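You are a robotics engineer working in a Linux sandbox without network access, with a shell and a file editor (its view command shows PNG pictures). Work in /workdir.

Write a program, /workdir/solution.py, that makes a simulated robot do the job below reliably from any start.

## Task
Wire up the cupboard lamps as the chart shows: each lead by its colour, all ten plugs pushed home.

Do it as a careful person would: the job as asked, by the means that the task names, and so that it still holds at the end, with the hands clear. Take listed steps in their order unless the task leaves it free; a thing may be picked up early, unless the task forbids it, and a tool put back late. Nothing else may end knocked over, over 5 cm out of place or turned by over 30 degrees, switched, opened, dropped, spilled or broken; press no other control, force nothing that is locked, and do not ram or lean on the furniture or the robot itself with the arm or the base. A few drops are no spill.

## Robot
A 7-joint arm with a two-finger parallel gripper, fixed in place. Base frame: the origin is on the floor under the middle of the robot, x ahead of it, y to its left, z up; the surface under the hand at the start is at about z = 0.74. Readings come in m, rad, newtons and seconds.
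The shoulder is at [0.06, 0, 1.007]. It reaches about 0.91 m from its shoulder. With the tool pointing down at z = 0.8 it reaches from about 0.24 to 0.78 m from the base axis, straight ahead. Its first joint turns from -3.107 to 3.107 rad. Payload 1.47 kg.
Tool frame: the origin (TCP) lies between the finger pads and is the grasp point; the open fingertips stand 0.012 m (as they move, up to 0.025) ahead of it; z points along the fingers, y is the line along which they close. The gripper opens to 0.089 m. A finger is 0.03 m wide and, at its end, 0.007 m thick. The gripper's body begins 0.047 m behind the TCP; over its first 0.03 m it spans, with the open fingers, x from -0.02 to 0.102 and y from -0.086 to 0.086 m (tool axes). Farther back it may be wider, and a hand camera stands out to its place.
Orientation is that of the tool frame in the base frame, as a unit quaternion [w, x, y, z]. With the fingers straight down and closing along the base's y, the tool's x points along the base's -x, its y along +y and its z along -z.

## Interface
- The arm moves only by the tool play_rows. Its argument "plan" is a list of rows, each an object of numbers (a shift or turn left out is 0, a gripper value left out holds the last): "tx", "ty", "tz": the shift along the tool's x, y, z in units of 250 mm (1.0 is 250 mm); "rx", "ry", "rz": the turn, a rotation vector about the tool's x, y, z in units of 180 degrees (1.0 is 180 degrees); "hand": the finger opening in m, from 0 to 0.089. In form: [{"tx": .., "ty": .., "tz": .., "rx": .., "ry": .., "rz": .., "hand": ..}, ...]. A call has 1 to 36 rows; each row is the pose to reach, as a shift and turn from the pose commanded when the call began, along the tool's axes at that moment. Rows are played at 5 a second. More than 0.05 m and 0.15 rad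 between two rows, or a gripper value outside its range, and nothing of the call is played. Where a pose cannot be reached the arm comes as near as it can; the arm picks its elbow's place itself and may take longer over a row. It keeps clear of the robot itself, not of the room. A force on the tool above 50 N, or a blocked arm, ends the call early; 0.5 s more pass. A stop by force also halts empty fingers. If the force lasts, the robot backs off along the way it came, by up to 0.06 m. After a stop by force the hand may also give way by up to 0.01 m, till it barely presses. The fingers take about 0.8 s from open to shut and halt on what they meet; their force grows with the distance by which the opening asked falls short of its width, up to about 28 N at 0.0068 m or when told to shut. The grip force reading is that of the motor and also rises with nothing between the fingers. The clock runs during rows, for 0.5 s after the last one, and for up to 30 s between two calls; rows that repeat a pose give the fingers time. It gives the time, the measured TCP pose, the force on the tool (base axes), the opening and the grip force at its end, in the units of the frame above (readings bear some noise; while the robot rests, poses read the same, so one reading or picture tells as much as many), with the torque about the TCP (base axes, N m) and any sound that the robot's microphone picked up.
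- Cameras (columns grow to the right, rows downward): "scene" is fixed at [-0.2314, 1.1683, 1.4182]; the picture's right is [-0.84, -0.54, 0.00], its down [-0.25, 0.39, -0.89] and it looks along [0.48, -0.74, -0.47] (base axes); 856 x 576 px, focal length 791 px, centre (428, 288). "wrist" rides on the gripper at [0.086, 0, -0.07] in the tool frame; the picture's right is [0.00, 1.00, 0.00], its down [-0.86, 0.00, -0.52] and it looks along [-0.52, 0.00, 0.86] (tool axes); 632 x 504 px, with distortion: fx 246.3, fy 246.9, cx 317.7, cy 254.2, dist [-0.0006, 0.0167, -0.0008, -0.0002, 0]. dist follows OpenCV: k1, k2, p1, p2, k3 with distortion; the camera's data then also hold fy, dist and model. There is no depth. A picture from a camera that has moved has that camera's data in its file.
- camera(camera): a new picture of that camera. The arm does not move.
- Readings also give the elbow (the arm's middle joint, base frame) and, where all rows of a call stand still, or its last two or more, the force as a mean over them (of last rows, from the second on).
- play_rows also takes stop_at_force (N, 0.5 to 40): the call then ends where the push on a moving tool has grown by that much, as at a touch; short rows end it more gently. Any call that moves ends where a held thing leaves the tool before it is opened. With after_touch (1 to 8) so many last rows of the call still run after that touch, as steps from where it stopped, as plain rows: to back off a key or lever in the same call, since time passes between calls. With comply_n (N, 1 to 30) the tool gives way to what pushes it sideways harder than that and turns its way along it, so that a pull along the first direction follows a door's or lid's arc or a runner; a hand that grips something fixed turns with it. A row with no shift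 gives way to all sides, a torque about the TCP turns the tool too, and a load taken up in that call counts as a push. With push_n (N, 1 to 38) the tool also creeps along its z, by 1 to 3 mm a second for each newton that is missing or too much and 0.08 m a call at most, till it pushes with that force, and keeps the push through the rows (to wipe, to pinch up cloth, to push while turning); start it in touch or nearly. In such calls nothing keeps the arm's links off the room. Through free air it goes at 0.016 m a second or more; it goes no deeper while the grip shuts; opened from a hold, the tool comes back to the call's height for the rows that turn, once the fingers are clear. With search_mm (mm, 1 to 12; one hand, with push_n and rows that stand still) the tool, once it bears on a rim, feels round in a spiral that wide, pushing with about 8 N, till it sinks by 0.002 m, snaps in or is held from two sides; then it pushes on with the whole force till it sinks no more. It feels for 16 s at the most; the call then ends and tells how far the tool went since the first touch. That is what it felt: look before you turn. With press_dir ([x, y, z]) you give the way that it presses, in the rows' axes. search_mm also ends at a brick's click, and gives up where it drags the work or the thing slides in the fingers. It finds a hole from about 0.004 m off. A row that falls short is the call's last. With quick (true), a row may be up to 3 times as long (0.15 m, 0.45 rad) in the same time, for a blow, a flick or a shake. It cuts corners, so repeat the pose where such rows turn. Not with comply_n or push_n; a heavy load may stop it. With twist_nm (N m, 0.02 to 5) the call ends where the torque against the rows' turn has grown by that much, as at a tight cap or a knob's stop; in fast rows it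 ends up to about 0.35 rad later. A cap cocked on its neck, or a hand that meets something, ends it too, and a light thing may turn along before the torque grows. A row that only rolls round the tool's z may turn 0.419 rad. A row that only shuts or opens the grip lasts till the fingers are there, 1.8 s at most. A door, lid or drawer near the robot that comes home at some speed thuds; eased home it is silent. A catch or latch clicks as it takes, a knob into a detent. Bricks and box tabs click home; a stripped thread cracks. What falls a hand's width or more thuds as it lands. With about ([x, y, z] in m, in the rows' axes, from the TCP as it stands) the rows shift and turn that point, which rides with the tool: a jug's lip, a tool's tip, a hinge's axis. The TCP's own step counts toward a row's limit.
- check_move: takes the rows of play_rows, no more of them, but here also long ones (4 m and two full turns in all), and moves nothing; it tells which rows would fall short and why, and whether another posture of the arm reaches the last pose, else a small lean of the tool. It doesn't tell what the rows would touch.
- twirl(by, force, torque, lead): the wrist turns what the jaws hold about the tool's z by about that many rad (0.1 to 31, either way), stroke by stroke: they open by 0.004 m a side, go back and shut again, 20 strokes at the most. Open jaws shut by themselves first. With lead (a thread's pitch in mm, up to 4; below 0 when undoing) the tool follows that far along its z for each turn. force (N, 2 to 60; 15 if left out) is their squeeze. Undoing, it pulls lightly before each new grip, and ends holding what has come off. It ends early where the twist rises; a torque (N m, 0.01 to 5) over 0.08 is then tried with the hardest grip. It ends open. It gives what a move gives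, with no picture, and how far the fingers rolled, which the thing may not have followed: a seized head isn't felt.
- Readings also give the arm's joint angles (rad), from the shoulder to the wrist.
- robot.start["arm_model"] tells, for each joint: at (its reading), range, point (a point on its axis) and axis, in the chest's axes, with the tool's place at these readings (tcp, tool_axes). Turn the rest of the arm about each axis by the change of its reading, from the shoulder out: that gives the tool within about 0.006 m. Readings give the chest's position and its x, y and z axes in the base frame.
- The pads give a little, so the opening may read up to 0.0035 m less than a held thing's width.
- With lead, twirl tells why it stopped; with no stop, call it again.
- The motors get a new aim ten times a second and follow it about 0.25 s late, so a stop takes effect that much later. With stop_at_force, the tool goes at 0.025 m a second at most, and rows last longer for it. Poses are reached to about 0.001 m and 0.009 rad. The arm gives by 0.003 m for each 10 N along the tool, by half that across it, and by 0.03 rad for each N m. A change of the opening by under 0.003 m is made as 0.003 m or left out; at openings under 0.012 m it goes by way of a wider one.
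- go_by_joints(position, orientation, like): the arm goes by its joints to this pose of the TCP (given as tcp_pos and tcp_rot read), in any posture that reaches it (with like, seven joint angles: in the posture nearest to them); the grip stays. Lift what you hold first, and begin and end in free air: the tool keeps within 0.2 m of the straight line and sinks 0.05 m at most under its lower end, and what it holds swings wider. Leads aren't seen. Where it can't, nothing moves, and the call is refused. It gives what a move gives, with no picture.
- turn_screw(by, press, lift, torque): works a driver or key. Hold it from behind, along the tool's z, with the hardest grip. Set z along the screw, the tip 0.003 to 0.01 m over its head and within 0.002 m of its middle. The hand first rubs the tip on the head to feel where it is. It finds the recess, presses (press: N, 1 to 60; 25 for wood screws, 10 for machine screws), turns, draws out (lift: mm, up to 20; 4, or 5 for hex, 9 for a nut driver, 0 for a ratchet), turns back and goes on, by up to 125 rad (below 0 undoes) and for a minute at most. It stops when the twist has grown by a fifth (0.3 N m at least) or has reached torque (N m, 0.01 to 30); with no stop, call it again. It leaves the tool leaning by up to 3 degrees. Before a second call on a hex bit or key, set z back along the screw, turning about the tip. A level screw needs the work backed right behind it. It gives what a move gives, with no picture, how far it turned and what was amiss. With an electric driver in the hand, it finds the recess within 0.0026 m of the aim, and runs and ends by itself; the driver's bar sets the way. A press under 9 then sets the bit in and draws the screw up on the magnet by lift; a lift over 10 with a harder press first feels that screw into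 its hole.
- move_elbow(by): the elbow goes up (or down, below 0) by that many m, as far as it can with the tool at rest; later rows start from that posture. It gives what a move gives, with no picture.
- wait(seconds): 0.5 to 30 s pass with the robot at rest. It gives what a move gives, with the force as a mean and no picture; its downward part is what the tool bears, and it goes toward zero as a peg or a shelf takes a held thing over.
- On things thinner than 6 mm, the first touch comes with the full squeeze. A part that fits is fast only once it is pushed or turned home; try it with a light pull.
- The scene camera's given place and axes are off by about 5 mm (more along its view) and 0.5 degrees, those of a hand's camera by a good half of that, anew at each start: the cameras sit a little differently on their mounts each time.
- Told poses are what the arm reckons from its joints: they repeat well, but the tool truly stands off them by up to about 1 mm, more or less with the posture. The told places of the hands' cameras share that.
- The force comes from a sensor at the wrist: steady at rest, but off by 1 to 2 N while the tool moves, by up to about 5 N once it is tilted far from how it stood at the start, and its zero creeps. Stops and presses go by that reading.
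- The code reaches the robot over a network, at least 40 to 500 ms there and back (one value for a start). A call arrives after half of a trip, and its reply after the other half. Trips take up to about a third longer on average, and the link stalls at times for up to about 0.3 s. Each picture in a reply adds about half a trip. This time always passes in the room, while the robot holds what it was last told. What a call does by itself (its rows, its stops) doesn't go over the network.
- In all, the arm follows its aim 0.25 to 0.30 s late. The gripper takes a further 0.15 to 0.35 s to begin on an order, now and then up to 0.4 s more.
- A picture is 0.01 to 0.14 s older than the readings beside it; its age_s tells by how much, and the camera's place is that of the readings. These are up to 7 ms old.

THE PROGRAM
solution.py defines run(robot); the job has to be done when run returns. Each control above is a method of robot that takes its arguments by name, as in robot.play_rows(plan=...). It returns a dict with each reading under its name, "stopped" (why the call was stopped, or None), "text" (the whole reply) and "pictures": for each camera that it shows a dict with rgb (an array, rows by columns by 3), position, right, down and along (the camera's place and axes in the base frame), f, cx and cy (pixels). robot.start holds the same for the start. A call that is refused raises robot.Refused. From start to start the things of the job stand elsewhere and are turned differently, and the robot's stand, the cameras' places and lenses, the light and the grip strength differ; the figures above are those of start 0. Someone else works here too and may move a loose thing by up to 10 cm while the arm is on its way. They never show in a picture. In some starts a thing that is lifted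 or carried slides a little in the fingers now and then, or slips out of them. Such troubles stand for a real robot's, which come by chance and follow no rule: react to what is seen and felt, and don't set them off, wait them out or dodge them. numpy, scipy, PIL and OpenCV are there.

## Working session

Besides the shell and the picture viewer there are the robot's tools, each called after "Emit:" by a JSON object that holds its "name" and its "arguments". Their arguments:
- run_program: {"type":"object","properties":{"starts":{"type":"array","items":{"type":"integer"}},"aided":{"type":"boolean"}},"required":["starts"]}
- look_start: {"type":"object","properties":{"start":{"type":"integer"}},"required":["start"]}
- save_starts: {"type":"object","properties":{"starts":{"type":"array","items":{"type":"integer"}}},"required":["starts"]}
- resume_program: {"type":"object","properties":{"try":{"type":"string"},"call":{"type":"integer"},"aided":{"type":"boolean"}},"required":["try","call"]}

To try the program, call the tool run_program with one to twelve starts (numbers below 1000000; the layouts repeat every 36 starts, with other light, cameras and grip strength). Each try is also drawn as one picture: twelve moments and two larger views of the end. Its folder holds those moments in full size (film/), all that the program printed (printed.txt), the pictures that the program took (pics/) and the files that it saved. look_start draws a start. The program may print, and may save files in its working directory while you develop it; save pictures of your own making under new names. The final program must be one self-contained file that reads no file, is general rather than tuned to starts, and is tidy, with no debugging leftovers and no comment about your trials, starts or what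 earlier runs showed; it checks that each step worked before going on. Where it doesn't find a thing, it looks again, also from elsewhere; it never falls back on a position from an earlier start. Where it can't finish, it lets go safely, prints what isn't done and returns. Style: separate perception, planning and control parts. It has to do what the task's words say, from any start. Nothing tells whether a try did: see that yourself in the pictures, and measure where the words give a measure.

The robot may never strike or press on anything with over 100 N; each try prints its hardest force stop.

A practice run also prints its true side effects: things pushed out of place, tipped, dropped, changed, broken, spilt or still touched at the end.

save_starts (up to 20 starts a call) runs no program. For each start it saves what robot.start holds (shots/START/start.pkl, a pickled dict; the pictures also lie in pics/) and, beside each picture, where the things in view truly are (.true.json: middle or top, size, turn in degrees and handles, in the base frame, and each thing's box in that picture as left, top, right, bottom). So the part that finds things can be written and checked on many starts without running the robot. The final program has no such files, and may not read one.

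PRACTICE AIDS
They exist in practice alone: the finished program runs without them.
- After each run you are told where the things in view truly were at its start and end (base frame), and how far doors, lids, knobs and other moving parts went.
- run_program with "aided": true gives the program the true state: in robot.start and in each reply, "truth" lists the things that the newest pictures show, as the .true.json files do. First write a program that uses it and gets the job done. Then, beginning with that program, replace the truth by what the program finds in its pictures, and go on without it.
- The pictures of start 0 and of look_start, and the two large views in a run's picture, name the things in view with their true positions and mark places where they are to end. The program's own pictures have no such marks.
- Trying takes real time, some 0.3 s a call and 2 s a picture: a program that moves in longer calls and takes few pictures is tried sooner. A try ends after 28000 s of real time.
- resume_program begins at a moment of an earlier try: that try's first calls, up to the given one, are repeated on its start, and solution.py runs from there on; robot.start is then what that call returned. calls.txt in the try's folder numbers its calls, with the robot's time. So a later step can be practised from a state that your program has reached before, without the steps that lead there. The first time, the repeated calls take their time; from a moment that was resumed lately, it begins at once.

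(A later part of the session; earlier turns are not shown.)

```bash
cd /workdir; cat src/90_job.py; cat src/80_hand.py
```

```text
# ======================================================================================
# Control: the job
# ======================================================================================

class Job:
    """Looks over the bench, does the next thing that is needed, and so on till all is wired."""

    MOST_STEPS, MOST_KNOCKS = 32, 3
    PATIENCE = 4  # setbacks with one lead before the others get their turn
    PROUD = 0.003  # a plug that stands out farther than this is surely not home

    def __init__(self, robot):
        self.arm = Arm(robot)
        self.eyes = Eyes(self.arm)
        self.hand = Hand(self.eyes)
        self.bench, self.kinematics = self.eyes.bench, self.arm.kinematics
        self.wiring = {}
        self.home = set()  # the sockets whose plugs have been pushed home
        self.front = None  # the latest map of the table in front of the rail
        self.at_work = []  # the leads that the present step is about
        self.setbacks = Counter()  # for each lead
        self.in_a_row = 0  # setbacks since the last step that worked
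        self.misses = []  # the plugs, as they lay, that could not be taken to a socket

    def run(self):
        try:
            self.eyes.survey()
            self.wiring = self.eyes.read_chart()
            self.work()
        except Setback as setback:
            print(f"Stopping: {setback}.")
        self.eyes.withdraw()
        undone = [socket for socket in SOCKETS if socket not in self.home]
        print(f"Not done: no plug is home in {', '.join(undone)}." if undone else "All ten plugs are home.")

    def work(self):
        for _ in range(self.MOST_STEPS):
            try:
                if not self.step():
                    return
                self.in_a_row = 0
            except Setback as setback:
                print(f"Setback with {', '.join(self.at_work)}: {setback}.")
                self.setbacks.update(self.at_work)
                self.in_a_row += 1
                self.hand.free_itself()
            if self.arm.knocks >= self.MOST_KNOCKS:
                raise Setback("the arm keeps meeting something that it does not see")

    def check_sockets(self):
        """See that the plugs are still in their sockets; returns how far each stands out."""
        gaps = {socket: socket_gap(self.front.views, self.bench, socket) for socket in self.bench.plugged}
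        for socket, gap in gaps.items():
            if gap is None or gap > self.PROUD or socket not in self.home:
                gap = gaps[socket] = self.eyes.inspect_socket(socket)
            if gap is None:
                del self.bench.plugged[socket]
            if gap is None or gap > self.PROUD:
                self.home.discard(socket)
        return gaps

    def times_missed(self, plug):
        return sum(miss.colour == plug.colour and np.linalg.norm(miss.frame.p - plug.frame.p) < 0.02 for miss in self.misses)

    def find_next(self, shift, look_behind):
        """The plug to take next (or None) with the chooser that picked it."""
        def choose(table_map, most_misses):
            candidates = [plug for plug in plugs if plug.colour in self.at_work and self.times_missed(plug) <= most_misses]
            chooser = Chooser(self.kinematics, self.bench, self.wiring, self.front, plugs)
            return chooser, chooser.choose(candidates, table_map.taken(), self.times_missed)

        loose = Counter(COLOURS * 2) - Counter(self.bench.plugged.values())
        plugs = find_plugs(self.front, loose)
        chooser, plug = choose(self.front, 2)
        if plug is None and look_behind:
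            back = self.eyes.map_back(shift)
            plugs += find_plugs(back, loose - Counter(plug.colour for plug in plugs))
            return choose(back, np.inf)
        return chooser, plug

    def plug_in(self, chooser, plug):
        """Take a loose plug to its socket and insert it; one that won't go in is put down, to be taken afresh."""
        hand = self.hand
        self.at_work = [plug.colour]
        self.misses.append(plug)
        hand.grip(hand.approach(plug, chooser.plugs, chooser.free_sockets(plug.colour)))
        hand.lift()
        route = chooser.route(plug, self.arm.aim, hand.held)
        if route is None:
            raise Setback("there is no way to the socket with this grip")
        hand.carry(*route.wary, careful=True)
        hand.carry(*route.free)
        self.misses.pop()
        self.bench.plugged[route.socket] = plug.colour
        outcome = hand.insert(route.seat)
        if outcome == "out":
            self.park(route.socket)
            raise Setback(f"the plug did not find the hole of {route.socket}")
        hand.let_go()
        if outcome == "stuck":
            raise Setback(f"the plug did not go all the way into {route.socket}")
        self.home.add(route.socket)

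    def park(self, socket):
        """Lay the held plug down near the socket that it has come out of."""
        taken = self.front.taken(but=self.bench.plugged.pop(socket))
        self.hand.put_down(plan_parking(self.kinematics, self.bench, socket, self.hand.held, taken))

    def regrip(self, socket, gap):
        """Grip the plug that is in a socket."""
        plan = plan_regrip(self.kinematics, self.bench, socket, gap)
        if plan is None or not self.eyes.travel(plan[0].hover()):
            raise Setback(f"the plug in {socket} is out of reach")
        return self.hand.grip_in_socket(*plan)

    def press_home(self, socket, gap):
        """Push home a plug that is part way in."""
        mating = self.regrip(socket, gap)
        snapped = mating.push_home()
        firm = -mating.load()[0] > 25
        mating.relax()
        self.hand.let_go()
        if not snapped:
            gap = self.eyes.inspect_socket(socket)
            if not firm or gap is None or gap > 0.002:
                raise Setback(f"the plug in {socket} did not go home")
        self.home.add(socket)

    def unplug(self, socket, gap):
        """Take a plug out again, so that its lead can be laid afresh."""
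        mating = self.regrip(socket, gap)
        self.home.discard(socket)
        self.misses = [miss for miss in self.misses if miss.colour != self.bench.plugged[socket]]
        came_out = mating.pull(Mating.MOST_PUSH)
        mating.relax()
        if not came_out:
            self.hand.let_go()
            raise Setback(f"the plug in {socket} did not come out")
        self.hand.back_off(mating.seat)
        self.park(socket)


def run(robot):
    Job(robot).run()
# ======================================================================================
# Control: handling plugs
# ======================================================================================

class Mating:
    """Pushes a held plug into a socket or pulls it out, in small steps that keep it free of side loads.

    The arm bends sideways under a push, which would jam the barrel in its hole.
    """

    MOST_PUSH = 40.0  # N
    GIVE = np.array([0.0006, 0.00025, 0.00025])  # m for each newton, along and across the socket
    STRIDE = np.array([0.0015, 0.001, 0.001])
    ENGAGED = 0.0025  # a barrel that is this deep has passed the socket's mouth

    def __init__(self, arm, seat, held):
        self.arm, self.seat, self.held = arm, seat, held
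        self.rest, self.snaps = arm.force, arm.snaps

    def depth(self):
        """How far the barrel's tip is beyond the socket's face."""
        return self.seat.into(self.arm.pose.out(self.held.p))[0] + PLUG_TIP - PLUG_FRONT

    def load(self):
        """The force on the plug, in the socket's axes."""
        return (self.arm.force - self.rest) @ self.seat.R

    def steer(self, push):
        """One step towards pushing with this force, straight and square."""
        arm = self.arm
        shift = np.clip(self.GIVE * (self.load() + [push, 0, 0]), -self.STRIDE, self.STRIDE)
        tilt = turn_between(arm.pose.R, self.seat.R @ self.held.R.T)
        tip = self.held.out([PLUG_TIP, 0, 0])
        arm.nudge(arm.aim.offset(tip, 0.6 * tilt).offset(-tip).shifted(self.seat.R @ shift))
        if not arm.holding():
            raise Setback("the plug slipped out of the fingers at its socket")

    def enter(self):
        """Press lightly, so that the socket's mouth leads the barrel in; tells whether it did."""
        stalls = 0
        for _ in range(14):
            before = self.depth()
            self.steer(7.0)
            stalls = stalls + 1 if self.depth() < before + 0.0002 else 0
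            if self.depth() > self.ENGAGED or stalls == 4:
                break
        return self.depth() > self.ENGAGED

    def push_home(self):
        """Push ever harder till the plug snaps in, then on to its stop; tells whether it snapped."""
        for _ in range(32):
            if self.arm.snaps > self.snaps:
                firm = min(max(6.0 - self.load()[0], 18.0), self.MOST_PUSH + 2)
                for _ in range(4):
                    self.steer(firm)
                return True
            push, depth = -self.load()[0], self.depth()
            if push > self.MOST_PUSH or depth > 0.0135 or (push > 18 and depth < self.ENGAGED):
                break
            self.steer(self.MOST_PUSH + 3)
        return False

    def pull(self, most):
        """Pull with up to this force; tells whether the plug came out."""
        self.relax()
        for _ in range(36):
            self.steer(-most - 2)
            if self.depth() < -0.001:
                return True
            if self.load()[0] > most:
                break
        return False

    def relax(self):
        """Take the load off the plug."""
        if np.linalg.norm(self.load()) > 2.5:
            self.arm.move(self.arm.pose, speed=0.02, free=False)
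        for _ in range(4):
            if np.linalg.norm(self.load()) > 2.5:
                self.steer(0.0)
        self.arm.aim = self.arm.pose


class Hand:
    """Takes, carries, inserts and lets go of one plug at a time."""

    SNAG = 12.0  # N; more than this on the way means that the cord is caught

    def __init__(self, eyes):
        self.eyes, self.arm, self.bench = eyes, eyes.arm, eyes.bench
        self.held = None  # the held plug's frame in the tool frame
        self.trail = []  # the tool poses that it has come through since it was gripped

    def approach(self, plug, others, sockets):
        """Look at a lying plug from close by and from just above; returns its grasp."""
        arm, eyes = self.arm, self.eyes
        yaw = heading(plug.frame.R[:, 0])
        view = eyes.look(plug.frame.p + UP * 0.17, plug.frame.p, [yaw, yaw + 0.3, yaw - 0.3])
        views, taken = [view] if view else [], np.zeros((0, 3))
        for hovering in (False, True):
            if views:
                plug = self._recognise(views, plug)
                taken = TableMap(views[:1], plug.frame, (-0.04, 0.03), (-0.03, 0.03), -0.004).taken()
            grasp = plan_grasp(arm.kinematics, self.bench, plug.frame, taken, others, sockets)
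            if grasp is None:
                raise Setback(f"there is no room to take the {plug.colour} plug")
            if hovering:
                return grasp
            if not eyes.travel(grasp.hover()):
                raise Setback(f"the {plug.colour} plug is out of reach")
            views.append(eyes.snap())

    @staticmethod
    def _recognise(views, plug):
        found = identify_plug(views, plug.colour, plug.frame)
        latest = agreement(views[-1:], found.colour, found.frame)
        if found.colour != plug.colour or found.match < 0.55 or latest < 0.45:
            raise Setback(f"the {plug.colour} plug is not where it was")
        return found

    def grip(self, grasp):
        """Come down round a plug from its hovering pose and close the fingers."""
        arm = self.arm
        arm.move(grasp.hover(), grasp.tool.offset((0, 0, -0.025)), speed=0.08)
        arm.move(grasp.tool, speed=0.015, stop_at_force=5, free=False)
        if np.linalg.norm(arm.pose.p - grasp.tool.p) > 0.004:
            raise Setback("the fingers met something above the plug")
        along, _, down = arm.pose.into(grasp.tool.out(grasp.held.p))
        self.held, self.trail = Frame(np.array([along, 0.0, down]), grasp.held.R), [arm.aim]
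        arm.grip(0.0)
        if not arm.holding():
            raise Setback("the fingers did not close on the plug")

    def grip_in_socket(self, grasp, seat):
        """Grip a plug that is in its socket, without straining it; returns its mating."""
        mating = Mating(self.arm, seat, grasp.held)
        self.grip(grasp)
        mating.relax()
        return mating

    def carry(self, *poses, careful=False):
        """Move the held plug through tool poses; a careful move stops if the cord catches."""
        for pose in poses:
            options = {"stop_at_force": self.SNAG} if careful else {"gently": True}
            arrived = self.arm.move(pose, speed=0.1, turn_rate=0.5, **options)
            if not self.arm.holding():
                raise Setback("the plug slipped out of the fingers")
            if not arrived:
                raise Setback("the lead could not be moved on")
            self.trail.append(pose)

    def lift(self):
        self.carry(self.arm.aim.offset((0, 0, -HOVER)), careful=True)

    def insert(self, seat):
        """Bring the plug into its socket; tells whether it is "home", "stuck" on the way in, or still "out"."""
        mouth = before_seat(seat, self.held, 0.0125, 0.0)
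        self.carry(before_seat(seat, self.held, height=0.0), careful=True)
        self.arm.move(mouth, speed=0.01, stop_at_force=6)
        mating = Mating(self.arm, seat, self.held)
        for searching in (False, True):
            if searching:
                self.arm.move(mouth, speed=0.01, stop_at_force=6)
                self.arm.feel_for_hole(seat.R[:, 0])
            if (searching or mating.enter()) and mating.push_home():
                mating.relax()
                return "home"
            if not mating.pull(6.0):
                mating.relax()
                return "stuck"
        self.back_off(seat)
        return "out"

    def back_off(self, seat):
        self.arm.move(before_seat(seat, self.held, STANDOFF + 0.006, 0.0), speed=0.025, stop_at_force=self.SNAG)

    def let_go(self):
        """Open the fingers and draw them back."""
        self.arm.grip(OPENING)
        self.arm.move(self.arm.aim.offset((0, 0, -HOVER)), speed=0.08)
        self.held, self.trail = None, []

    def put_down(self, tool):
        """Lower the held plug to this tool pose, or till it bears on something, and let go."""
        self.arm.move(raised(tool, self.arm.aim.p[2]), speed=0.1, stop_at_force=self.SNAG)
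        self.arm.move(tool.shifted(UP * 0.0005), speed=0.025, stop_at_force=4, free=False)
        self.let_go()

    def free_itself(self):
        """After a setback: take a held plug back the way it came, and leave the hand open and clear."""
        if self.held is not None and self.arm.holding():
            for pose in self.trail[:0:-1]:
                if not self.arm.move(pose, speed=0.1, turn_rate=0.5, stop_at_force=self.SNAG):
                    break
            self.put_down(self.trail[0])
        elif self.held is not None or self.arm.aim.p[2] < TABLE_Z + 0.07:
            self.let_go()
```

```bash
cd /workdir; grep -n "def step\|def leads_to_do" -r src dev solution.py runs/*/*.py 2>/dev/null | head; ls runs; ls runs/014_start0; cat dev/ed.py
```

```text
runs/011_start0/solution.py:1477:    def step(self):
runs/011_start21/solution.py:1477:    def step(self):
runs/011_start5/solution.py:1477:    def step(self):
runs/012_start0/solution.py:1477:    def step(self):
runs/013_start0/solution.py:1477:    def step(self):
runs/014_start0/solution.py:1617:    def step(self):
runs/014_start1/solution.py:1617:    def step(self):
runs/014_start2/solution.py:1617:    def step(self):
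runs/014_start3/solution.py:1617:    def step(self):
runs/014_start4/solution.py:1617:    def step(self):
003_start0
004_start0
005_start0
006_start0
006_start1
006_start11
006_start21
006_start27
006_start5
009_start0
010_start0
010_start1
010_start11
010_start21
010_start27
010_start5
011_start0
011_start21
011_start5
012_start0
013_start0
014_start0
014_start1
014_start2
014_start3
014_start4
014_start6
014_start7
014_start8
calls.txt
data.pkl
film
film.png
log.txt
pics
printed.txt
solution.py
import re
def sub(path, a, b):
    s = open(path).read(); assert s.count(a) == 1, (path, a, s.count(a)); open(path, 'w').write(s.replace(a, b))
def func(path, name, new, indent=''):
    s = open(path).read()
    m = re.search(r'^%sdef %s\(.*?(?=^%s(?:def |class |@)|^# ====|^(?:def|class) |\Z)' % (indent, name, indent), s, flags=re.S | re.M); assert m, name
    tail = '\n' * (len(m.group(0)) - len(m.group(0).rstrip('\n')))
    open(path, 'w').write(s[:m.start()] + (new.strip('\n') + tail if new else '') + s[m.end():])
HEAD, VIEW, BENCH, PLUGS, PLAN, WORK, ARM, EYES, HAND, JOB = ['/workdir/src/%s.py' % n for n in ('00_head', '10_view', '20_bench', '30_plugs', '40_plan', '50_work', '60_arm', '70_survey', '80_hand', '90_job')]
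```

```bash
cd /workdir; cat src/50_work.py; cat src/60_arm.py
```

```text
# ======================================================================================
# Planning: grasps, the order of work and where loose ends are laid
# ======================================================================================

STANDOFF = 0.016  # how far from home a plug waits in front of its socket
CARRY = 0.04  # how far above the sockets it is carried
HOVER = 0.055  # how far the hand stands back from a grasp
BEND = 0.035  # radius with which a cord droops
LEANS = [(0, 0), (0.18, 0), (0.32, 0), (0, 0.13), (0, -0.13), (0.2, 0.15), (0.2, -0.15), (0, 0.24), (0, -0.24),
         (-0.2, 0), (0.32, 0.24), (0.32, -0.24), (-0.2, 0.24), (-0.2, -0.24), (0.5, 0), (-0.4, 0)]  # pitch, roll


@dataclass
class Grasp:
    tool: Frame  # where the jaws close
    held: Frame  # the plug in the tool's frame
    cost: float

    def hover(self):
        return self.tool.offset((0, 0, -HOVER))


@dataclass
class Landing:
    socket: str  # for the lead's first plug
    frame: Frame  # where its second plug is laid
    cost: float


@dataclass
class Route:
    """How a held plug gets to its socket: tool poses on which its cord may catch, and those that follow."""
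    socket: str
    seat: Frame
    wary: list
    free: list


def fingertips():
    """The corners of the fingertips, open and shut on a plug."""
    return np.array([(x, side * (opening / 2 + out), fingertip_z(opening)) for x in (-0.015, 0.015)
                     for side in (-1, 1) for opening in (OPENING, 2 * PLUG_HALF) for out in (0, 0.007)])


def grasp_pose(frame, pitch, roll, floor):
    """The tool pose and the held plug's frame, with the fingers `floor` above the plug's underside.

    The fingers stay behind the plug's front, so that it can go all the way home.
    """
    yaw = heading(frame.R[:, 0])
    plug = Frame(frame.p, turn([0, 0, yaw]) @ turn([roll, 0, 0]))
    axes = tool_axes(yaw, roll, pitch)
    behind = 0.006 + 0.03 * max(0.0, -pitch)
    tool = Frame(plug.out([-behind, 0, 0]) - axes[:, 2] * fingertip_z(OPENING), axes)
    lowest = tool.out(fingertips())[:, 2].min()
    tool = tool.shifted(plug.R[:, 2] * (frame.p[2] - PLUG_HALF + floor - lowest) / np.cos(roll))
    return tool, tool.inverse() @ plug


def clutter(frame, taken):
    """The area (cm²) that other things take where the fingers come down beside a plug."""
    along, across, _ = frame.into(taken).T
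    return (between(along, -0.023, 0.011) & between(np.abs(across), 0.0095, 0.0195)).sum() * (100 * TableMap.STEP) ** 2


def before_seat(seat, held, back=STANDOFF, height=CARRY):
    """The tool pose with the held plug this far in front of and above its seat."""
    return seat.offset((-back, 0, 0)).shifted(UP * height) @ held.inverse()


def plan_insertion(kinematics, bench, socket, held):
    """The plug's frame when home, rolled as far as the arm's reach needs; None if it is out of reach."""
    for roll in (0, 0.12, -0.12, 0.24, -0.24, 0.36, -0.36, 0.5, -0.5):
        seat = bench.seat(socket).offset(rotvec=(roll, 0, 0))
        if all(kinematics.solve(pose) is not None for pose in (before_seat(seat, held, -0.004, 0.0), before_seat(seat, held))):
            return seat
    return None


def plan_grasp(kinematics, bench, frame, taken, others, sockets):
    """The most upright grasp of a lying plug that has room and that reaches one of the sockets, or None."""
    crowd = clutter(frame, taken)
    floor = 0.0045 if crowd > 0.12 else 0.001
    boxes = [plug_box(other.frame) for other in others if np.linalg.norm(other.frame.p - frame.p) > 0.008]
    for pitch, roll in LEANS:
        tool, held = grasp_pose(frame, pitch, roll, floor if roll == 0 else min(floor, 0.003))
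        grasp = Grasp(tool, held, 3 * abs(pitch) + 10 * abs(roll) + 2 * min(crowd, 1.5))
        way = [tool, tool.offset((0, 0, -0.025)), grasp.hover()]
        if (clearance(way, bench.boxes()) > 0.002 and clearance(way, boxes) > 0.0005
                and all(kinematics.solve(pose) is not None for pose in way[::2])
                and any(plan_insertion(kinematics, bench, socket, held) for socket in sockets)):
            return grasp
    return None


def plan_regrip(kinematics, bench, socket, gap):
    """The grasp of a plug that stands out of its socket by the gap, and that plug's frame when home; or None."""
    for pitch in (0.0, 0.18, 0.32):
        _, held = grasp_pose(bench.seat(socket), pitch, 0.0, 0.001)
        seat = plan_insertion(kinematics, bench, socket, held)
        if seat is not None:
            return Grasp(seat.offset((-gap, 0, 0)) @ held.inverse(), held, pitch), seat
    return None


def loop_distance(bench, colour, sockets, points):
    """How far points lie from the curve in which a lead will hang between its sockets."""
    a, b = sorted(SOCKETS[socket] for socket in sockets)
    cord, span = LEAD_LENGTH[colour] + 2 * PLUG_TAIL, b - a
    sag = 0.5 * np.sqrt(max(cord ** 2 - span ** 2, 0.0))
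    angles = np.linspace(0, np.pi, 40)
    curve = np.c_[a + span * (1 - np.cos(angles)) / 2, -0.038 - 0.7 * sag * np.sin(angles)]
    local = bench.rail.into(np.reshape(points, (-1, 3)))[:, :2]
    return np.linalg.norm(local[:, None] - curve, axis=2).min(axis=1)


def room_around(frame, taken):
    """How far the nearest other thing is from a plug lying here."""
    return plug_box(frame).distance(np.c_[taken[:, :2], np.full(len(taken), frame.p[2])]).min(initial=1.0)


def plan_landings(kinematics, bench, colour, sockets, taken, others):
    """The best places for a lead's second plug to wait in, while its first is in a socket."""
    options = []
    for (first, second), angle in product((sockets, sockets[::-1]), np.radians(np.arange(3, 62, 3))):
        side = np.sign(SOCKETS[second] - SOCKETS[first])

        def lying(root, slack, straightening):
            way, axis = (np.array([side * np.cos(a), -np.sin(a), 0]) for a in (angle, angle - straightening))
            place = np.array([SOCKETS[first], -root, PLUG_HALF]) + way * (LEAD_LENGTH[colour] - slack)
            return bench.rail.offset(place, (0, 0, heading(axis)))

        laid, settled = lying(0.05, 0.04, 0.0), lying(0.072, 0.066, 0.2)  # the cord's bend at the socket shifts it
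        rooms = np.array([room_around(settled, taken), -bench.rail.into(laid.p)[1] - 0.05,
                          bench.table_margin(settled.p) - 0.02])
        if rooms[1:].min() > 0.01:
            crowd = sum(np.exp(-plug_box(settled).distance(other.frame.p) / 0.025) for other in others)
            options.append((np.exp(-rooms / 0.022).sum() + 3 * crowd, first, second, laid, settled))
    landings = []
    for cost, first, second, laid, settled in sorted(options, key=lambda option: option[0]):
        if sum(landing.socket == first for landing in landings) < 4:
            grasp = plan_grasp(kinematics, bench, settled, taken[:0], [], [second])
            if grasp is not None and grasp.cost < 1.5:
                landings.append(Landing(first, laid, cost + 0.3 * grasp.cost))
    return sorted(landings, key=lambda landing: landing.cost)


def hanging(colour, spot, yaw, pitch):
    """The frame of a held plug when the tip of the lead's other plug hangs at the spot."""
    back = -PLUG_TAIL * np.cos(pitch) + BEND * (1 - np.sin(pitch))
    drop = LEAD_LENGTH[colour] - PLUG_TAIL * np.sin(pitch) + BEND * (np.cos(pitch) + pitch - np.pi / 2)
    level = Frame(spot, turn([0, 0, yaw]))
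    return level.offset((back, 0, drop), (0, -pitch, 0))


def plan_lay(kinematics, bench, colour, start, held, tail, landings):
    """The route that lifts a lead clear, moves it over a landing and lays it out towards its socket; or None.

    `tail` is where its other plug lies, if that is known.
    """
    def passable(*way):
        poses = [pose for a, b in zip(way, way[1:]) for pose in kinematics.blend(a, b, np.linspace(1, 0.2, 5))]
        return all(kinematics.solve(pose) is not None for pose in poses) and clearance(poses, bench.boxes()) > 0.008

    behind_rail = tail is None or max(bench.rail.into(start.p)[1], bench.rail.into(tail)[1]) > 0
    if tail is None:
        tail = (start @ held).out([-LEAD_LENGTH[colour] / 2, 0, 0])
    along, depth, _ = bench.rail.into((2 * start.p + tail) / 3)
    if bench.rail.into(start.p)[1] > 0:
        origin = bench.rail.out([along, RAIL_DEPTH[1] + 0.04, 0.1])
    else:
        origin = bench.rail.out([along, np.clip(depth, bench.top[0][1] + 0.09, -0.08), 0.1 if behind_rail else 0.04])
    inward = unit((kinematics.shoulder - start.p) * [1, 1, 0])
    rises = [start.shifted(UP * up + inward * near) for near, up in product((0.0, 0.03), (0.05, 0.12))]
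    rises = [rise for rise in rises if passable(start, rise)]
    for landing in landings:
        seat = plan_insertion(kinematics, bench, landing.socket, held)
        spot = landing.frame.out([PLUG_TIP, 0, 0])
        stages = [origin, np.r_[spot[:2], origin[2]], spot]
        yaws = (heading(-landing.frame.R[:, 0]), heading(bench.rail.R[:, 1]), kinematics.bearing(spot), None)
        for pitch, yaw in product((0, 0.5, 0.9, 1.3), yaws if seat else ()):
            hangs = [hanging(colour, stage, kinematics.bearing(stage) if yaw is None else yaw, pitch) @ held.inverse()
                     for stage in stages]
            if kinematics.solve(hangs[0]) is not None and passable(*hangs, before_seat(seat, held)):
                for rise in rises:
                    if passable(rise, hangs[0]):
                        return Route(landing.socket, seat, [rise, hangs[0]], [*hangs[1:], before_seat(seat, held)])
    return None


def plan_carry(kinematics, bench, socket, start, held):
    """The route of a lead's second plug to its socket, or None."""
    seat = plan_insertion(kinematics, bench, socket, held)
    if seat is None:
        return None
    goal = before_seat(seat, held)
    return Route(socket, seat, [raised(start, goal.p[2]), goal], [])


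def plan_parking(kinematics, bench, socket, held, taken):
    """The tool pose at which a held plug lies on the table near a socket, with as much room as may be."""
    options = []
    for shift, depth in product(np.arange(-0.06, 0.061, 0.015), np.arange(0.055, 0.13, 0.015)):
        frame = bench.rail.offset((SOCKETS[socket] + shift, -depth, PLUG_HALF), (0, 0, np.pi / 2))
        tool = frame @ held.inverse()
        awkward = clearance([tool], bench.boxes()) < 0.004 or kinematics.solve(tool) is None
        cost = np.exp(-room_around(frame, taken) / 0.015) + 3 * np.hypot(shift, depth - 0.07) + 10 * awkward
        options.append((cost, tool))
    return min(options, key=lambda option: option[0])[1]


class Chooser:
    """Picks the plug to take next, from those in sight, and plans its route."""

    def __init__(self, kinematics, bench, wiring, front, plugs):
        self.kinematics, self.bench, self.wiring, self.front, self.plugs = kinematics, bench, wiring, front, plugs
        self.landings = lru_cache(self._landings)

    def free_sockets(self, colour):
        return [socket for socket in self.wiring[colour] if socket not in self.bench.plugged]

    def _landings(self, colour):
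        others = [plug for plug in self.plugs if plug.colour != colour]
        return plan_landings(self.kinematics, self.bench, colour, self.wiring[colour], self.front.taken(but=colour), others)

    def route(self, plug, start, held):
        """The route of this plug, lifted to the tool pose `start`; or None."""
        sockets = self.free_sockets(plug.colour)
        if len(sockets) == 1:
            return plan_carry(self.kinematics, self.bench, sockets[0], start, held)
        tail = next((other.frame.p for other in self.plugs if other.colour == plug.colour and other is not plug), None)
        return plan_lay(self.kinematics, self.bench, plug.colour, start, held, tail, self.landings(plug.colour))

    def choose(self, candidates, taken, misses):
        """Begun leads come first, then short ones that have room to be laid and that will cover nothing."""
        ranked = []
        for plug in candidates:
            sockets = self.free_sockets(plug.colour)
            grasp = plan_grasp(self.kinematics, self.bench, plug.frame, taken, self.plugs, sockets)
            if grasp is None or (len(sockets) == 2 and not self.landings(plug.colour)):
                continue
            cost = grasp.cost + 3 * misses(plug) + 10 * max(0.72 - plug.match, 0.0)
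            if len(sockets) == 2:
                others = [other.frame.p for other in self.plugs if other.colour != plug.colour]
                covered = (loop_distance(self.bench, plug.colour, sockets, others) < 0.025).sum()
                cost += 20 * LEAD_LENGTH[plug.colour] + 1.5 * covered + 2 * self.landings(plug.colour)[0].cost
            ranked.append((cost, plug, grasp))
        for _, plug, grasp in sorted(ranked, key=lambda option: option[0]):
            if self.route(plug, grasp.hover(), grasp.held) is not None:
                return plug
        return None


# ======================================================================================
# Control: the arm
# ======================================================================================

class Setback(Exception):
    """A step did not work; the job goes on from a new look."""


class Arm:
    """Moves the tool to poses in the base frame and keeps track of the commanded pose."""

    ROW_TIME, MOST_ROWS = 0.2, 36

    def __init__(self, robot):
        self.robot = robot
        self.kinematics = Kinematics(robot.start)
        self.snaps = self.knocks = 0  # how often a plug was heard to snap home, and a hard force stopped the arm
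        self._take(robot.start)
        self.aim = self.pose

    def _take(self, reply):
        w, x, y, z = reply["tcp_rot"]
        self.reply = reply
        self.pose = Frame(np.array(reply["tcp_pos"], float), Rotation.from_quat([x, y, z, w]).as_matrix())
        self.force = np.array(reply["ft_force"], float)
        self.width = float(reply["width"])
        self.joints = np.array(reply["joint angles"], float)
        self.snaps += any(line.startswith("heard") and "snap" in line for line in reply["text"].splitlines())
        self.knocks += "passed its limit" in (reply["stopped"] or "")

    def holding(self):
        """Whether the fingers are shut on something as wide as a plug."""
        return between(self.width, 0.0095, 0.016)

    def _play(self, poses, hand=None, free=True, **options):
        """Play one row for each pose; tells whether all of them were played and reached."""
        start, rows = self.aim, []
        for pose in poses:
            values = np.r_[start.into(pose.p) / 0.25, turn_between(start.R, pose.R) / np.pi]
            rows.append(dict(zip(("tx", "ty", "tz", "rx", "ry", "rz"), values.tolist())))
            if hand is not None:
                rows[-1]["hand"] = float(hand)
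        self._take(self.robot.play_rows(plan=rows, **options))
        text = self.reply["text"]
        complete = not self.reply["stopped"] and "out of reach" not in text
        if complete:
            self.aim = poses[-1]
            if free:
                self._reconcile()
        elif "on the row's line" in text and len(poses) > 1:
            way = np.array([start.p] + [pose.p for pose in poses])
            dense = np.concatenate([np.linspace(a, b, 20) for a, b in zip(way, way[1:])])
            nearest = np.argmin(np.linalg.norm(dense - self.pose.p, axis=1))
            self.aim = Frame(dense[nearest], poses[nearest // 20].R)
        else:
            self.aim = self.pose
        return complete

    def _reconcile(self):
        """In free air the tool stands where it is commanded to, but for a small scatter."""
        shift, rotvec = self.aim.into(self.pose.p), turn_between(self.aim.R, self.pose.R)
        trust = 1.0 if np.linalg.norm(shift) > 0.002 or np.linalg.norm(rotvec) > 0.02 else 0.25
        self.aim = self.aim.offset(trust * shift, trust * rotvec)

    def move(self, *waypoints, speed=0.2, turn_rate=0.65, hand=None, gently=False, free=True, **options):
        """Go through the waypoints (m/s, rad/s); `gently` eases in and out. Tells whether it got there."""
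        poses, last = [], self.aim
        for waypoint in waypoints:
            change = self.kinematics.coordinates(waypoint) - self.kinematics.coordinates(last)
            seconds = max(np.linalg.norm(change[:3]) / speed, np.linalg.norm(change[3:]) / turn_rate)
            if seconds > 0.02 or waypoint is waypoints[-1]:
                count = int(np.ceil(seconds * (1.6 if gently else 1.0) / self.ROW_TIME + 1e-6))
                shares = np.arange(1, count + 1) / count
                poses += self.kinematics.blend(last, waypoint, 0.5 - 0.5 * np.cos(np.pi * shares) if gently else shares)
                last = waypoint
        poses.append(poses[-1])
        while poses:
            count = 1
            while (count < min(len(poses), self.MOST_ROWS)
                   and np.linalg.norm(turn_between(self.aim.R, poses[count].R)) < 2.8):
                count += 1
            if not self._play(poses[:count], hand, free and count == len(poses), **options):
                return False
            poses = poses[count:]
        return True

    def grip(self, opening):
        self._play([self.aim], opening, free=False)

    def nudge(self, aim):
        """One short row, in touch with something."""
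        self._play([aim], free=False)

    def feel_for_hole(self, direction):
        """Press lightly this way and spiral till what is held sinks in."""
        self._play([self.aim] * 3, free=False, push_n=8, search_mm=7, press_dir=(direction @ self.aim.R).tolist())
        self.aim = self.pose

    def swing_to(self, pose):
        """Go by the joints, ending with the elbow up. Tells whether that was possible."""
        joints = self.kinematics.solve(pose)
        if joints is None:
            return False
        x, y, z, w = Rotation.from_matrix(pose.R).as_quat().tolist()
        try:
            self._take(self.robot.go_by_joints(position=pose.p.tolist(), orientation=[w, x, y, z], like=joints.tolist()))
        except self.robot.Refused:
            return False
        self.aim = self.pose if self.reply["stopped"] else pose
        return not self.reply["stopped"]

    def elbow_strayed(self):
        return abs(self.joints[2]) > 0.4

    def picture(self):
        return self.robot.camera(camera="wrist")["pictures"]["wrist"]
```

```bash
cd /workdir; cat src/70_survey.py; cat src/30_plugs.py; cat dev/traces.py dev/hook.py
```

```text
# ======================================================================================
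# Control: looking
# ======================================================================================

class Eyes:
    """Takes wrist pictures from chosen places, and surveys the bench."""

    def __init__(self, arm):
        self.arm, self.bench = arm, Bench()
        self.mount = np.zeros(6)
        self.told_mounts = []

    def snap(self):
        """A view from where the hand is."""
        picture = self.arm.picture()
        told = View(picture, self.arm.pose, self.arm.width, self.bench, self.mount).told
        self.told_mounts.append(self.arm.pose.inverse() @ told)
        in_hand = Frame(np.mean([m.p for m in self.told_mounts], axis=0),
                        Rotation.from_matrix([m.R for m in self.told_mounts]).mean().as_matrix())
        return View(picture, told @ in_hand.inverse(), self.arm.width, self.bench, self.mount)

    def travel(self, pose):
        """Take the empty hand to a pose; tells whether it got there."""
        arm = self.arm
        joints = arm.kinematics.solve(pose)
        if joints is None:
            return False
        change = np.abs(joints - arm.joints)
        if arm.elbow_strayed() or change[0] > 0.3 or change[6] > 1.0:
            self._swing_near(pose)
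        if np.linalg.norm(arm.aim.p - pose.p) < 0.001 and np.linalg.norm(turn_between(arm.aim.R, pose.R)) < 0.01:
            return True
        return arm.move(*plan_travel(arm.kinematics, self.bench, arm.aim, pose), hand=OPENING)

    def _swing_near(self, pose):
        """Go by the joints to the pose or above it, if need be by way of a pose near the robot."""
        arm, kinematics = self.arm, self.arm.kinematics

        def drawn_in(pose):
            bearing = kinematics.bearing(pose.p)
            place = kinematics.shoulder + [0.36 * np.cos(bearing), 0.36 * np.sin(bearing), -0.03]
            return Frame(place, tool_axes(kinematics.coordinates(pose)[3]))

        def swing(*goals):
            return any(swing_is_free(kinematics, self.bench, arm.joints, goal) and arm.swing_to(goal) for goal in goals)

        above = [raised(pose, TABLE_Z + height) for height in (0.125, 0.18)]
        if arm.aim.p[2] < TABLE_Z + 0.12:
            arm.move(raised(arm.aim, TABLE_Z + 0.125))
        if not swing(*above):
            if not swing(drawn_in(pose), drawn_in(arm.aim)):
                arm.move(*plan_travel(kinematics, self.bench, arm.aim, drawn_in(arm.aim)))
            swing(*above, drawn_in(pose))

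    def look(self, eye, target, yaws=None):
        """A view of the target from about the eye's place, or None."""
        if yaws is None:
            yaws = [self.arm.kinematics.coordinates(self.arm.aim)[3], self.facing()]
        pose = plan_view(self.arm.kinematics, self.bench.boxes(), eye, target, yaws)
        return self.snap() if pose is not None and self.travel(pose) else None

    def look_along(self, stations, yaws=None):
        """Views for (eye, target) pairs in the rail frame, beginning at the nearer end."""
        pairs = [self.bench.rail.out(pair) for pair in stations]
        if np.linalg.norm(pairs[-1][0] - self.arm.aim.p) < np.linalg.norm(pairs[0][0] - self.arm.aim.p):
            pairs.reverse()
        return [view for view in (self.look(eye, target, yaws) for eye, target in pairs) if view is not None]

    def facing(self):
        """The yaw that points into the sockets."""
        return heading(self.bench.rail.R[:, 1])

    def survey(self):
        """Find the rail and its sockets, the table's edges and the chart."""
        views = []
        for ahead in (0.47, 0.56, 0.38):
            views += self._look_from_above(ahead)
            self.bench.rail = None
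            self.bench.rail = find_rail([view.renewed(self.mount) for view in views])
            if self.bench.rail is not None and self._measure_sockets():
                break
        else:
            raise Setback("the rail and its sockets were not found")
        views = [view.renewed(self.mount) for view in views]
        self.bench.top = find_table(views, self.bench)
        self.bench.chart = find_chart(views, self.bench)

    def locate_chart(self):
        for depth in (0.06, 0.0):
            views = self.look_along([((x, depth, 0.4), (x, 0.18, 0)) for x in (0.08, 0.32, 0.56)], [self.facing()])
            chart = find_chart(views, self.bench) if views else None
            if chart is not None:
                self.bench.chart = chart
                return
        raise Setback("the chart was not found")

    def read_chart(self):
        """The wiring that the chart shows."""
        for attempt, eye in enumerate([(0, 0.2, 0.3), (0, 0.3, 0.25), (0.06, 0.16, 0.33), (-0.06, 0.24, 0.26)] * 2):
            if self.bench.chart is None or attempt in (2, 4):
                self.locate_chart()
            sheet = self.bench.chart_sheet()
            view = self.look(sheet.out(eye), sheet.out([0, 0.16, 0]), [self.facing()])
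            wiring = view and read_chart(view, sheet)
            if wiring:
                return wiring
        raise Setback("the chart could not be read")

    def _look_from_above(self, ahead):
        poses = [Frame(np.array([ahead, side, TABLE_Z + 0.33]), tool_axes(0, 0, CAMERA_TILT)) for side in (0.45, 0.17, -0.11)]
        poses = [pose for pose in poses if self.arm.kinematics.solve(pose) is not None]
        if self.arm.aim.p[1] < 0.17:
            poses.reverse()
        self.arm.move(raised(self.arm.aim, TABLE_Z + 0.33), hand=OPENING)
        return [self.snap() for pose in poses if self.travel(pose)]

    def _measure_sockets(self):
        """Look at the sockets with the hand turned three ways, which also shows how the camera sits."""
        views = []
        for depth, height in ((-0.10, 0.16), (-0.12, 0.19)):
            for yaw, shift in ((1.9, -0.03), (-1.9, 0.03)):
                stations = [((x + shift, depth, height), (x, 0, SOCKET_HEIGHT)) for x in (0.07, 0.28, 0.54)]
                views += self.look_along(stations, [self.facing() + yaw, self.facing() + 0.75 * yaw])
            self.bench.rail, self.mount, sound = fit_sockets(views, self.bench.rail, self.mount)
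            if sound:
                return True
        return False

    def inspect_socket(self, socket):
        """How far the plug in a socket stands out from home, seen from close by; None if it isn't there."""
        seat = self.bench.seat(socket)
        for eye in ((-0.015, 0, 0.16), (-0.03, 0.04, 0.17)):
            view = self.look(seat.out(eye), seat.p, [self.facing()])
            gap = view and socket_gap([view], self.bench, socket)
            if gap is not None:
                return gap
        return None

    def withdraw(self):
        """Leave the open hand well above the bench."""
        self.arm.move(raised(self.arm.aim, TABLE_Z + 0.2), speed=0.025, hand=OPENING, stop_at_force=10)

    def map_front(self, shift=0.0):
        """A map of the table between the rail and the robot."""
        stations = [((x + shift, -0.04, 0.29), (x + shift, -0.11, 0)) for x in (-0.06, 0.17, 0.4, 0.63)]
        (left, front), (right, _) = self.bench.top
        return self._map(self.look_along(stations, [self.facing()]), (left, right), (front, 0.1))

    def map_back(self, shift=0.0):
        """A map of the table behind the rail."""
        self.locate_chart()
        stations = [((x + shift, 0.15, 0.3), (x + shift, 0.16, 0)) for x in (-0.02, 0.2, 0.42, 0.64)]
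        (left, _), (right, back) = self.bench.top
        return self._map(self.look_along(stations, [self.facing()]), (left, right), (0.0, back))

    def _map(self, views, x_span, y_span):
        if not views:
            raise Setback("no viewpoint could be reached")
        return TableMap(views, self.bench.rail, x_span, y_span, PLUG_HALF)


# ======================================================================================
# Perception: plugs and cords
# ======================================================================================

@dataclass
class Plug:
    colour: str
    frame: Frame
    match: float  # how well the pictures agree with it, 0 to 1


def round_part(*rings):
    """Corners of a round part along the plug's axis, from (x, radius) pairs."""
    angles = np.linspace(0, 2 * np.pi, 10, endpoint=False)
    return np.array([(x, radius * np.cos(a), radius * np.sin(a)) for x, radius in rings for a in angles])


PLUG_BODY = np.array(list(product((-PLUG_FRONT, PLUG_FRONT), *[(-PLUG_HALF, PLUG_HALF)] * 2)))
PLUG_BOOT = round_part((-PLUG_FRONT, 0.0042), (PLUG_TAIL, 0.0028))
PLUG_BARREL = round_part((PLUG_FRONT, 0.00275), (PLUG_TIP, 0.00275))
CORD_ROOT = round_part((PLUG_TAIL, 0.003), (PLUG_TAIL - 0.012, 0.007))


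def hull_distance(corners, pixels):
    """Signed distance of pixels from the convex hull of projected corners."""
    hull = corners[cv2.convexHull(corners.astype(np.float32), returnPoints=False)[:, 0]]
    edges = np.roll(hull, -1, axis=0) - hull
    normals = edges[:, ::-1] * [1, -1] / (np.linalg.norm(edges, axis=1, keepdims=True) + 1e-9)
    return (pixels @ normals.T - (hull * normals).sum(axis=1)).max(axis=1)


def plug_distance(view, frame, pixels, parts=(PLUG_BODY, PLUG_BOOT)):
    return np.min([hull_distance(view.project(frame.out(part)), pixels) for part in parts], axis=0)


def pixels_around(view, frame, margin):
    """The pixels (x, y) of the picture in a box round the plug."""
    corners = view.project(frame.out(np.r_[PLUG_BODY, PLUG_BARREL, CORD_ROOT]))
    low = np.clip(corners.min(axis=0) - margin, 0, view.shape[::-1]).astype(int)
    high = np.clip(corners.max(axis=0) + margin, 0, view.shape[::-1]).astype(int)
    return np.mgrid[low[0]:high[0], low[1]:high[1]].reshape(2, -1).T


def outline_samples(view, colour, frame, band):
    """The telling pixels within a band (m) of the plug's outline, and the evidence in them."""
    width = band * view.focal[0] / np.linalg.norm(frame.p - view.camera.p)
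    pixels = pixels_around(view, frame, width)
    if len(pixels):
        gap = plug_distance(view, frame, pixels)
        vague = (plug_distance(view, frame, pixels, (PLUG_BARREL, CORD_ROOT)) < 1.5) & (gap > -1.5)
        telling = view.telling(colour, frame.p)[pixels[:, 1], pixels[:, 0]]
        pixels = pixels[(np.abs(gap) < width) & ~vague & telling]
    return pixels, view.evidence[colour][pixels[:, 1], pixels[:, 0]]


def fit_plug(views, colour, guess, spread=(0.01, 0.01, 0.0003, 0.01, 0.01, 0.4)):
    """Fit a plug's outline in all views; `spread` is how far the guess may be off along and about its axes."""
    spread = np.r_[spread, 0.4]
    x = np.zeros(7)  # shift, turn, and how many pixels the outline looks too wide
    for band, softness in ((0.007, 3.0), (0.005, 1.5), (0.003, 1.2)):
        samples = [(view, *outline_samples(view, colour, guess.offset(x[:3], x[3:6]), band)) for view in views]
        samples = [sample for sample in samples if len(sample[1]) > 30]
        if not samples:
            return Plug(colour, guess, 0.0)

        def errors(x):
            frame = guess.offset(x[:3], x[3:6])
            misses = [0.5 - 0.5 * np.tanh((plug_distance(view, frame, pixels) - x[6]) / softness) - seen
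                      for view, pixels, seen in samples]
            return np.r_[np.concatenate(misses), 0.5 * x / spread]

        x = least_squares(lambda u: errors(u * spread), x / spread, xtol=1e-3, ftol=1e-3, max_nfev=20).x * spread
    frame = guess.offset(x[:3], x[3:6])
    return Plug(colour, frame, agreement(views, colour, frame))


def mean_over(views, images, masks, frame, xs, ys, z=0.0):
    """The mean of the images on a patch of the plug's frame, or nan where too little of it shows."""
    values, seen = mosaic(views, images, masks, grid(frame, xs, ys, z))
    return float(values[seen].mean()) if seen.mean() > 0.3 else np.nan


def agreement(views, colour, frame):
    """How much of the plug's body shows its colour, less what spills out at its sides."""
    inside, outside = [], []
    for view in views:
        pixels = pixels_around(view, frame, 8)
        distance = np.linalg.norm(frame.p - view.camera.p)
        pixels = pixels[view.telling(colour, frame.p)[pixels[:, 1], pixels[:, 0]]]
        if len(pixels):
            gap = plug_distance(view, frame, pixels) * distance / view.focal[0]
            seen = view.evidence[colour][pixels[:, 1], pixels[:, 0]]
            inside.extend(seen[gap < -0.001])
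            outside.extend(seen[between(gap, 0.0015, 0.004)])
    return float(np.mean(inside) - np.mean(outside)) if len(inside) > 40 and len(outside) > 20 else 0.0


def shade_of(views, frame):
    """Black or grey, by how dark the plug's body and boot are; None for a shadow, which keeps the wood's hue."""
    images, masks = [view.darkness for view in views], [view.on_table for view in views]
    patch = np.linspace(-0.012, 0.012, 9), np.linspace(-0.005, 0.005, 5)
    if mean_over(views, [np.clip(view.paleness, -1, 2) for view in views], masks, frame, *patch) < 0.3:
        return None
    body = mean_over(views, images, masks, frame, *patch)
    boot = mean_over(views, images, masks, frame, np.linspace(-0.024, -0.016, 5), np.linspace(-0.001, 0.001, 3))
    return "black" if np.nan_to_num(body, nan=boot) + np.nan_to_num(boot, nan=body) > 0.9 else "grey"


def cord_follows(views, colour, frame):
    """How surely a cord of this colour leaves the plug's tail, -1 to 1; below 0 it leaves at the front."""
    images = [view.evidence[colour] for view in views]
    masks = [view.telling(colour, frame.p) for view in views]

    def unbroken(way):
        points = grid(frame, way * np.linspace(0.016, 0.04, 17), np.linspace(-0.005, 0.005, 11), -0.001)
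        values, seen = mosaic(views, images, masks, points)
        across = np.where(seen.all(axis=0), values[..., 0].max(axis=0), 0.5)
        return np.minimum.accumulate(np.minimum(1.5 * across, 1)).mean()

    return unbroken(-1) - unbroken(1)


def identify_plug(views, colour, guess):
    """Fit a plug near the guess, either way round, and tell black from grey and from a shadow."""
    fits = [fit_plug(views, colour, frame) for frame in (guess, guess.offset(rotvec=(0, 0, np.pi)))]
    plug = max(fits, key=lambda fit: fit.match + 0.3 * cord_follows(views, colour, fit.frame))
    if colour in ("black", "grey"):
        shade = shade_of(views, plug.frame)
        if shade is None:
            return Plug(colour, plug.frame, 0.0)
        if shade != colour:
            plug = fit_plug(views, shade, plug.frame)
    plug.match += 0.3 * min(cord_follows(views, colour, plug.frame) - 0.5, 0.0)
    return plug


class TableMap:
    """The evidence of each colour, seen from above, over a patch of the table."""

    STEP = 0.0015

    def __init__(self, views, frame, x_span, y_span, height):
        self.views, self.frame = views, frame
        self.xs, self.ys = np.arange(*x_span, self.STEP), np.arange(*y_span, self.STEP)
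        self.points = grid(frame, self.xs, self.ys, height)
        self.layers = {colour: self._layer(colour, [view.evidence[colour] for view in views]) for colour in COLOURS}

    def _layer(self, colour, images):
        return mosaic(self.views, images, [view.telling(colour) for view in self.views], self.points)[0][..., 0]

    def taken(self, but=None):
        """The points of the table on which something lies, but for the lead of one colour."""
        dark = self._layer("black", [view.darkness for view in self.views]) > 0.38
        layers = dict(self.layers, black=self.layers["black"] * dark,
                      grey=self.layers["grey"] * ~maximum_filter(dark, 5))
        return self.points[np.max([layers[colour] for colour in COLOURS if colour != but], axis=0) > 0.35]

    def plug_guesses(self, colour):
        """Frames of the blobs that have a plug's size, best first."""
        offsets = np.arange(-14, 15) * self.STEP
        x, y = np.meshgrid(offsets, offsets)
        angles = np.radians(np.arange(0, 180, 10))
        scores = []
        for angle in angles:
            along, across = np.abs(x * np.cos(angle) + y * np.sin(angle)), np.abs(y * np.cos(angle) - x * np.sin(angle))
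            body, beside = (along < 0.014) & (across < 0.0055), (along < 0.018) & between(across, 0.0085, 0.012)
            kernel = body / body.sum() - 0.6 * beside / beside.sum()
            scores.append(cv2.filter2D(self.layers[colour], -1, kernel.astype(np.float32)))
        best, turned = np.max(scores, axis=0), np.argmax(scores, axis=0)
        best = best + 0.02 * blur(best, 3)
        peaks = np.argwhere((best == maximum_filter(best, 11)) & (best > 0.52))
        peaks = sorted(map(tuple, peaks), key=lambda peak: -best[peak])
        return [Frame(np.r_[self.points[peak][:2], TABLE_Z + PLUG_HALF], self.frame.R @ turn([0, 0, angles[turned[peak]]]))
                for peak in peaks]


def find_plugs(table_map, loose):
    """The plugs on the map; `loose` tells how many of each colour are not in a socket."""
    plugs = []
    for colour in sorted({"black" if colour == "grey" else colour for colour in loose if loose[colour]}):
        for guess in table_map.plug_guesses(colour)[:12]:
            views = sorted(table_map.views, key=lambda view: np.linalg.norm(view.camera.p - guess.p))[:3]
            plugs.append(identify_plug(views, colour, guess))
    distinct = []
    for plug in sorted(plugs, key=lambda plug: -plug.match):
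        if (plug.match > 0.5 and sum(other.colour == plug.colour for other in distinct) < loose[plug.colour]
                and all(plug_box(other.frame).distance(plug.frame.p) > 0.002 for other in distinct)):
            distinct.append(plug)
    return distinct


def socket_gap(views, bench, socket):
    """How far the plug in a socket stands out from home; None if no plug of its colour shows there."""
    seat = bench.seat(socket)
    views = sorted(views, key=lambda view: np.linalg.norm(view.camera.p - seat.p))[:2]
    plug = fit_plug(views, bench.plugged[socket], seat.offset((-0.002, 0, 0)), (0.005, 0.0005, 0.0005, 0.1, 0.01, 0.01))
    gap = -seat.into(plug.frame.p)[0]
    return max(gap, 0.0) if plug.match > 0.4 and gap < PLUG_TIP - PLUG_FRONT else None



TRACES = '''
for o, n, a in [(Eyes,'read_chart',()), (None,'find_plugs',()), (Hand,'_recognise',()), (Hand,'approach',(1,)), (None,'plan_lay',(2,)), (None,'plan_landings',(2,)), (Mating,'enter',()), (Mating,'push_home',()), (Mating,'pull',(1,)), (Arm,'feel_for_hole',()), (Hand,'insert',(1,)), (Job,'step',()), (Hand,'put_down',(1,)), (Job,'check_sockets',()), (Eyes,'inspect_socket',(1,)), (Job,'press_home',(1,2)), (Job,'unplug',(1,2))]:
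    _trace(o, n, a)
_steer = Mating.steer
def _steer2(self, push):
    _steer(self, push); f = self.seat.inverse() @ self.arm.pose @ self.held
    dlog('~', round(push), np.round(1000 * f.out([PLUG_TIP, 0, 0]) - [14, 0, 0], 1), np.round(self.load(), 1), 'S' * (self.arm.snaps - self.snaps))
Mating.steer = _steer2
_lift = Hand.lift
def _lift2(self):
    _lift(self); v = self.eyes.snap(); _STATE.setdefault('held', {})[v.index] = (self.held.p, self.held.R)
Hand.lift = _lift2
_insert = Hand.insert
def _insert2(self, seat):
    v = self.eyes.snap(); _STATE.setdefault('held', {})[v.index] = (self.held.p, self.held.R)
    return _insert(self, seat)
Hand.insert = _insert2
'''

# ---- dev hook ----
import pickle as _pk, time as _tm, traceback as _tb
_LOG = open('log.txt', 'w'); _VIEWS = []; _STATE = {}
def dlog(*a):
    print(*[np.round(x, 4).tolist() if isinstance(x, np.ndarray) else (round(float(x), 4) if isinstance(x, (float, np.floating)) else x) for x in a], file=_LOG, flush=True)
class _Spy:
    def __init__(s, r): s._r = r; s.start = r.start; s.Refused = r.Refused; s.n = 0; s.truth = None
    def __getattr__(s, name):
        f = getattr(s._r, name)
        def g(**k):
            s.n += 1
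            try: o = f(**k)
            except Exception as e:
                dlog('#%d' % s.n, name, 'REFUSED', e); raise
            if name == 'camera': s.truth = o.get('truth')
            else:
                ex = [l[:150] for l in o['text'].split('\n') if not l.startswith(('clock','tcp_','chest','elbow','joints allow','width','finger_f','ft_f','moment','joint ang','mean force'))]
                dlog('  #%d' % s.n, name[:4], len(k.get('plan', [])), {a: b for a, b in k.items() if a in ('stop_at_force',)} or '', 't', o.get('clock'), o.get('tcp_pos'), 'ypr', np.round(np.degrees((Rotation.from_quat(np.roll(o['tcp_rot'], -1)) * Rotation.from_matrix(FINGERS_DOWN)).as_euler('ZYX')), 1), 'F', o.get('ft_force'), 'w', o.get('width'), 'q', np.round(o.get('joint angles', []), 1), ex or '')
            return o
        return g
_snap = Eyes.snap
def _snap2(self):
    v = _snap(self); v.index = len(_VIEWS); pic = dict(v.picture); pic['rgb'] = cv2.imencode('.png', pic['rgb'])[1]
    _VIEWS.append(dict(picture=pic, tool=(v.tool.p, v.tool.R), opening=v.opening, truth=self.arm.robot.truth, call=self.arm.robot.n)); _STATE['eyes'] = self
    dlog('  #%d view %d' % (self.arm.robot.n, v.index))
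    return v
Eyes.snap = _snap2
def _save():
    e = _STATE.get('eyes')
    if e is None: return
    b = e.bench; fr = lambda f: None if f is None else (f.p, f.R)
    _pk.dump(dict(views=_VIEWS, mount=e.mount, rail=fr(b.rail), chart=fr(b.chart), top=b.top, extra={k: v for k, v in _STATE.items() if k != 'eyes'}), open('data.pkl', 'wb'))
_run = run
def run(robot):
    t = _tm.time(); c = _tm.process_time()
    try: _run(_Spy(robot))
    except Exception:
        dlog(_tb.format_exc()); print(_tb.format_exc()[-600:])
    finally:
        dlog('real', _tm.time() - t, 'cpu', _tm.process_time() - c); _save()
def _fmt(x):
    if isinstance(x, Frame): return 'F(%s ypr%s)' % (np.round(x.p, 4).tolist(), np.degrees(Rotation.from_matrix(x.R).as_euler('ZYX')).round(0).tolist())
    if isinstance(x, Plug): return '%s %s m%.2f' % (x.colour, _fmt(x.frame), x.match)
    if isinstance(x, Landing): return 'L(%s %s c%.2f)' % (x.socket, _fmt(x.frame), x.cost)
    if isinstance(x, Route): return 'R(%s %s %s)' % (x.socket, _fmt(x.wary), _fmt(x.free))
    if isinstance(x, Grasp): return 'G(%s c%.1f)' % (_fmt(x.tool), x.cost)
    if isinstance(x, (list, tuple)): return '[' + ', '.join(_fmt(y) for y in x[:12]) + ']'
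    if isinstance(x, np.ndarray): return str(np.round(x, 4).tolist()) if x.size < 8 else 'arr'
    if isinstance(x, (float, np.floating)): return '%.4f' % x
    if isinstance(x, (str, int, bool, np.bool_, dict, type(None))): return str(x)
    return '_'
def _trace(owner, name, args=None):
    f = globals()[name] if owner is None else getattr(owner, name)
    static = owner is not None and isinstance(owner.__dict__[name], staticmethod)
    def g(*a, **k):
        shown = ' '.join(_fmt(a[i]) for i in (args or ()) if i < len(a))
        try: r = f(*a, **k)
        except Setback as e:
            dlog('!', name, shown, 'SETBACK', e); raise
        dlog('>', name, shown, '->', _fmt(r)); return r
    if owner is None: globals()[name] = g
    else: setattr(owner, name, staticmethod(g) if static else g)
exec(TRACES) if 'TRACES' in globals() else None
```

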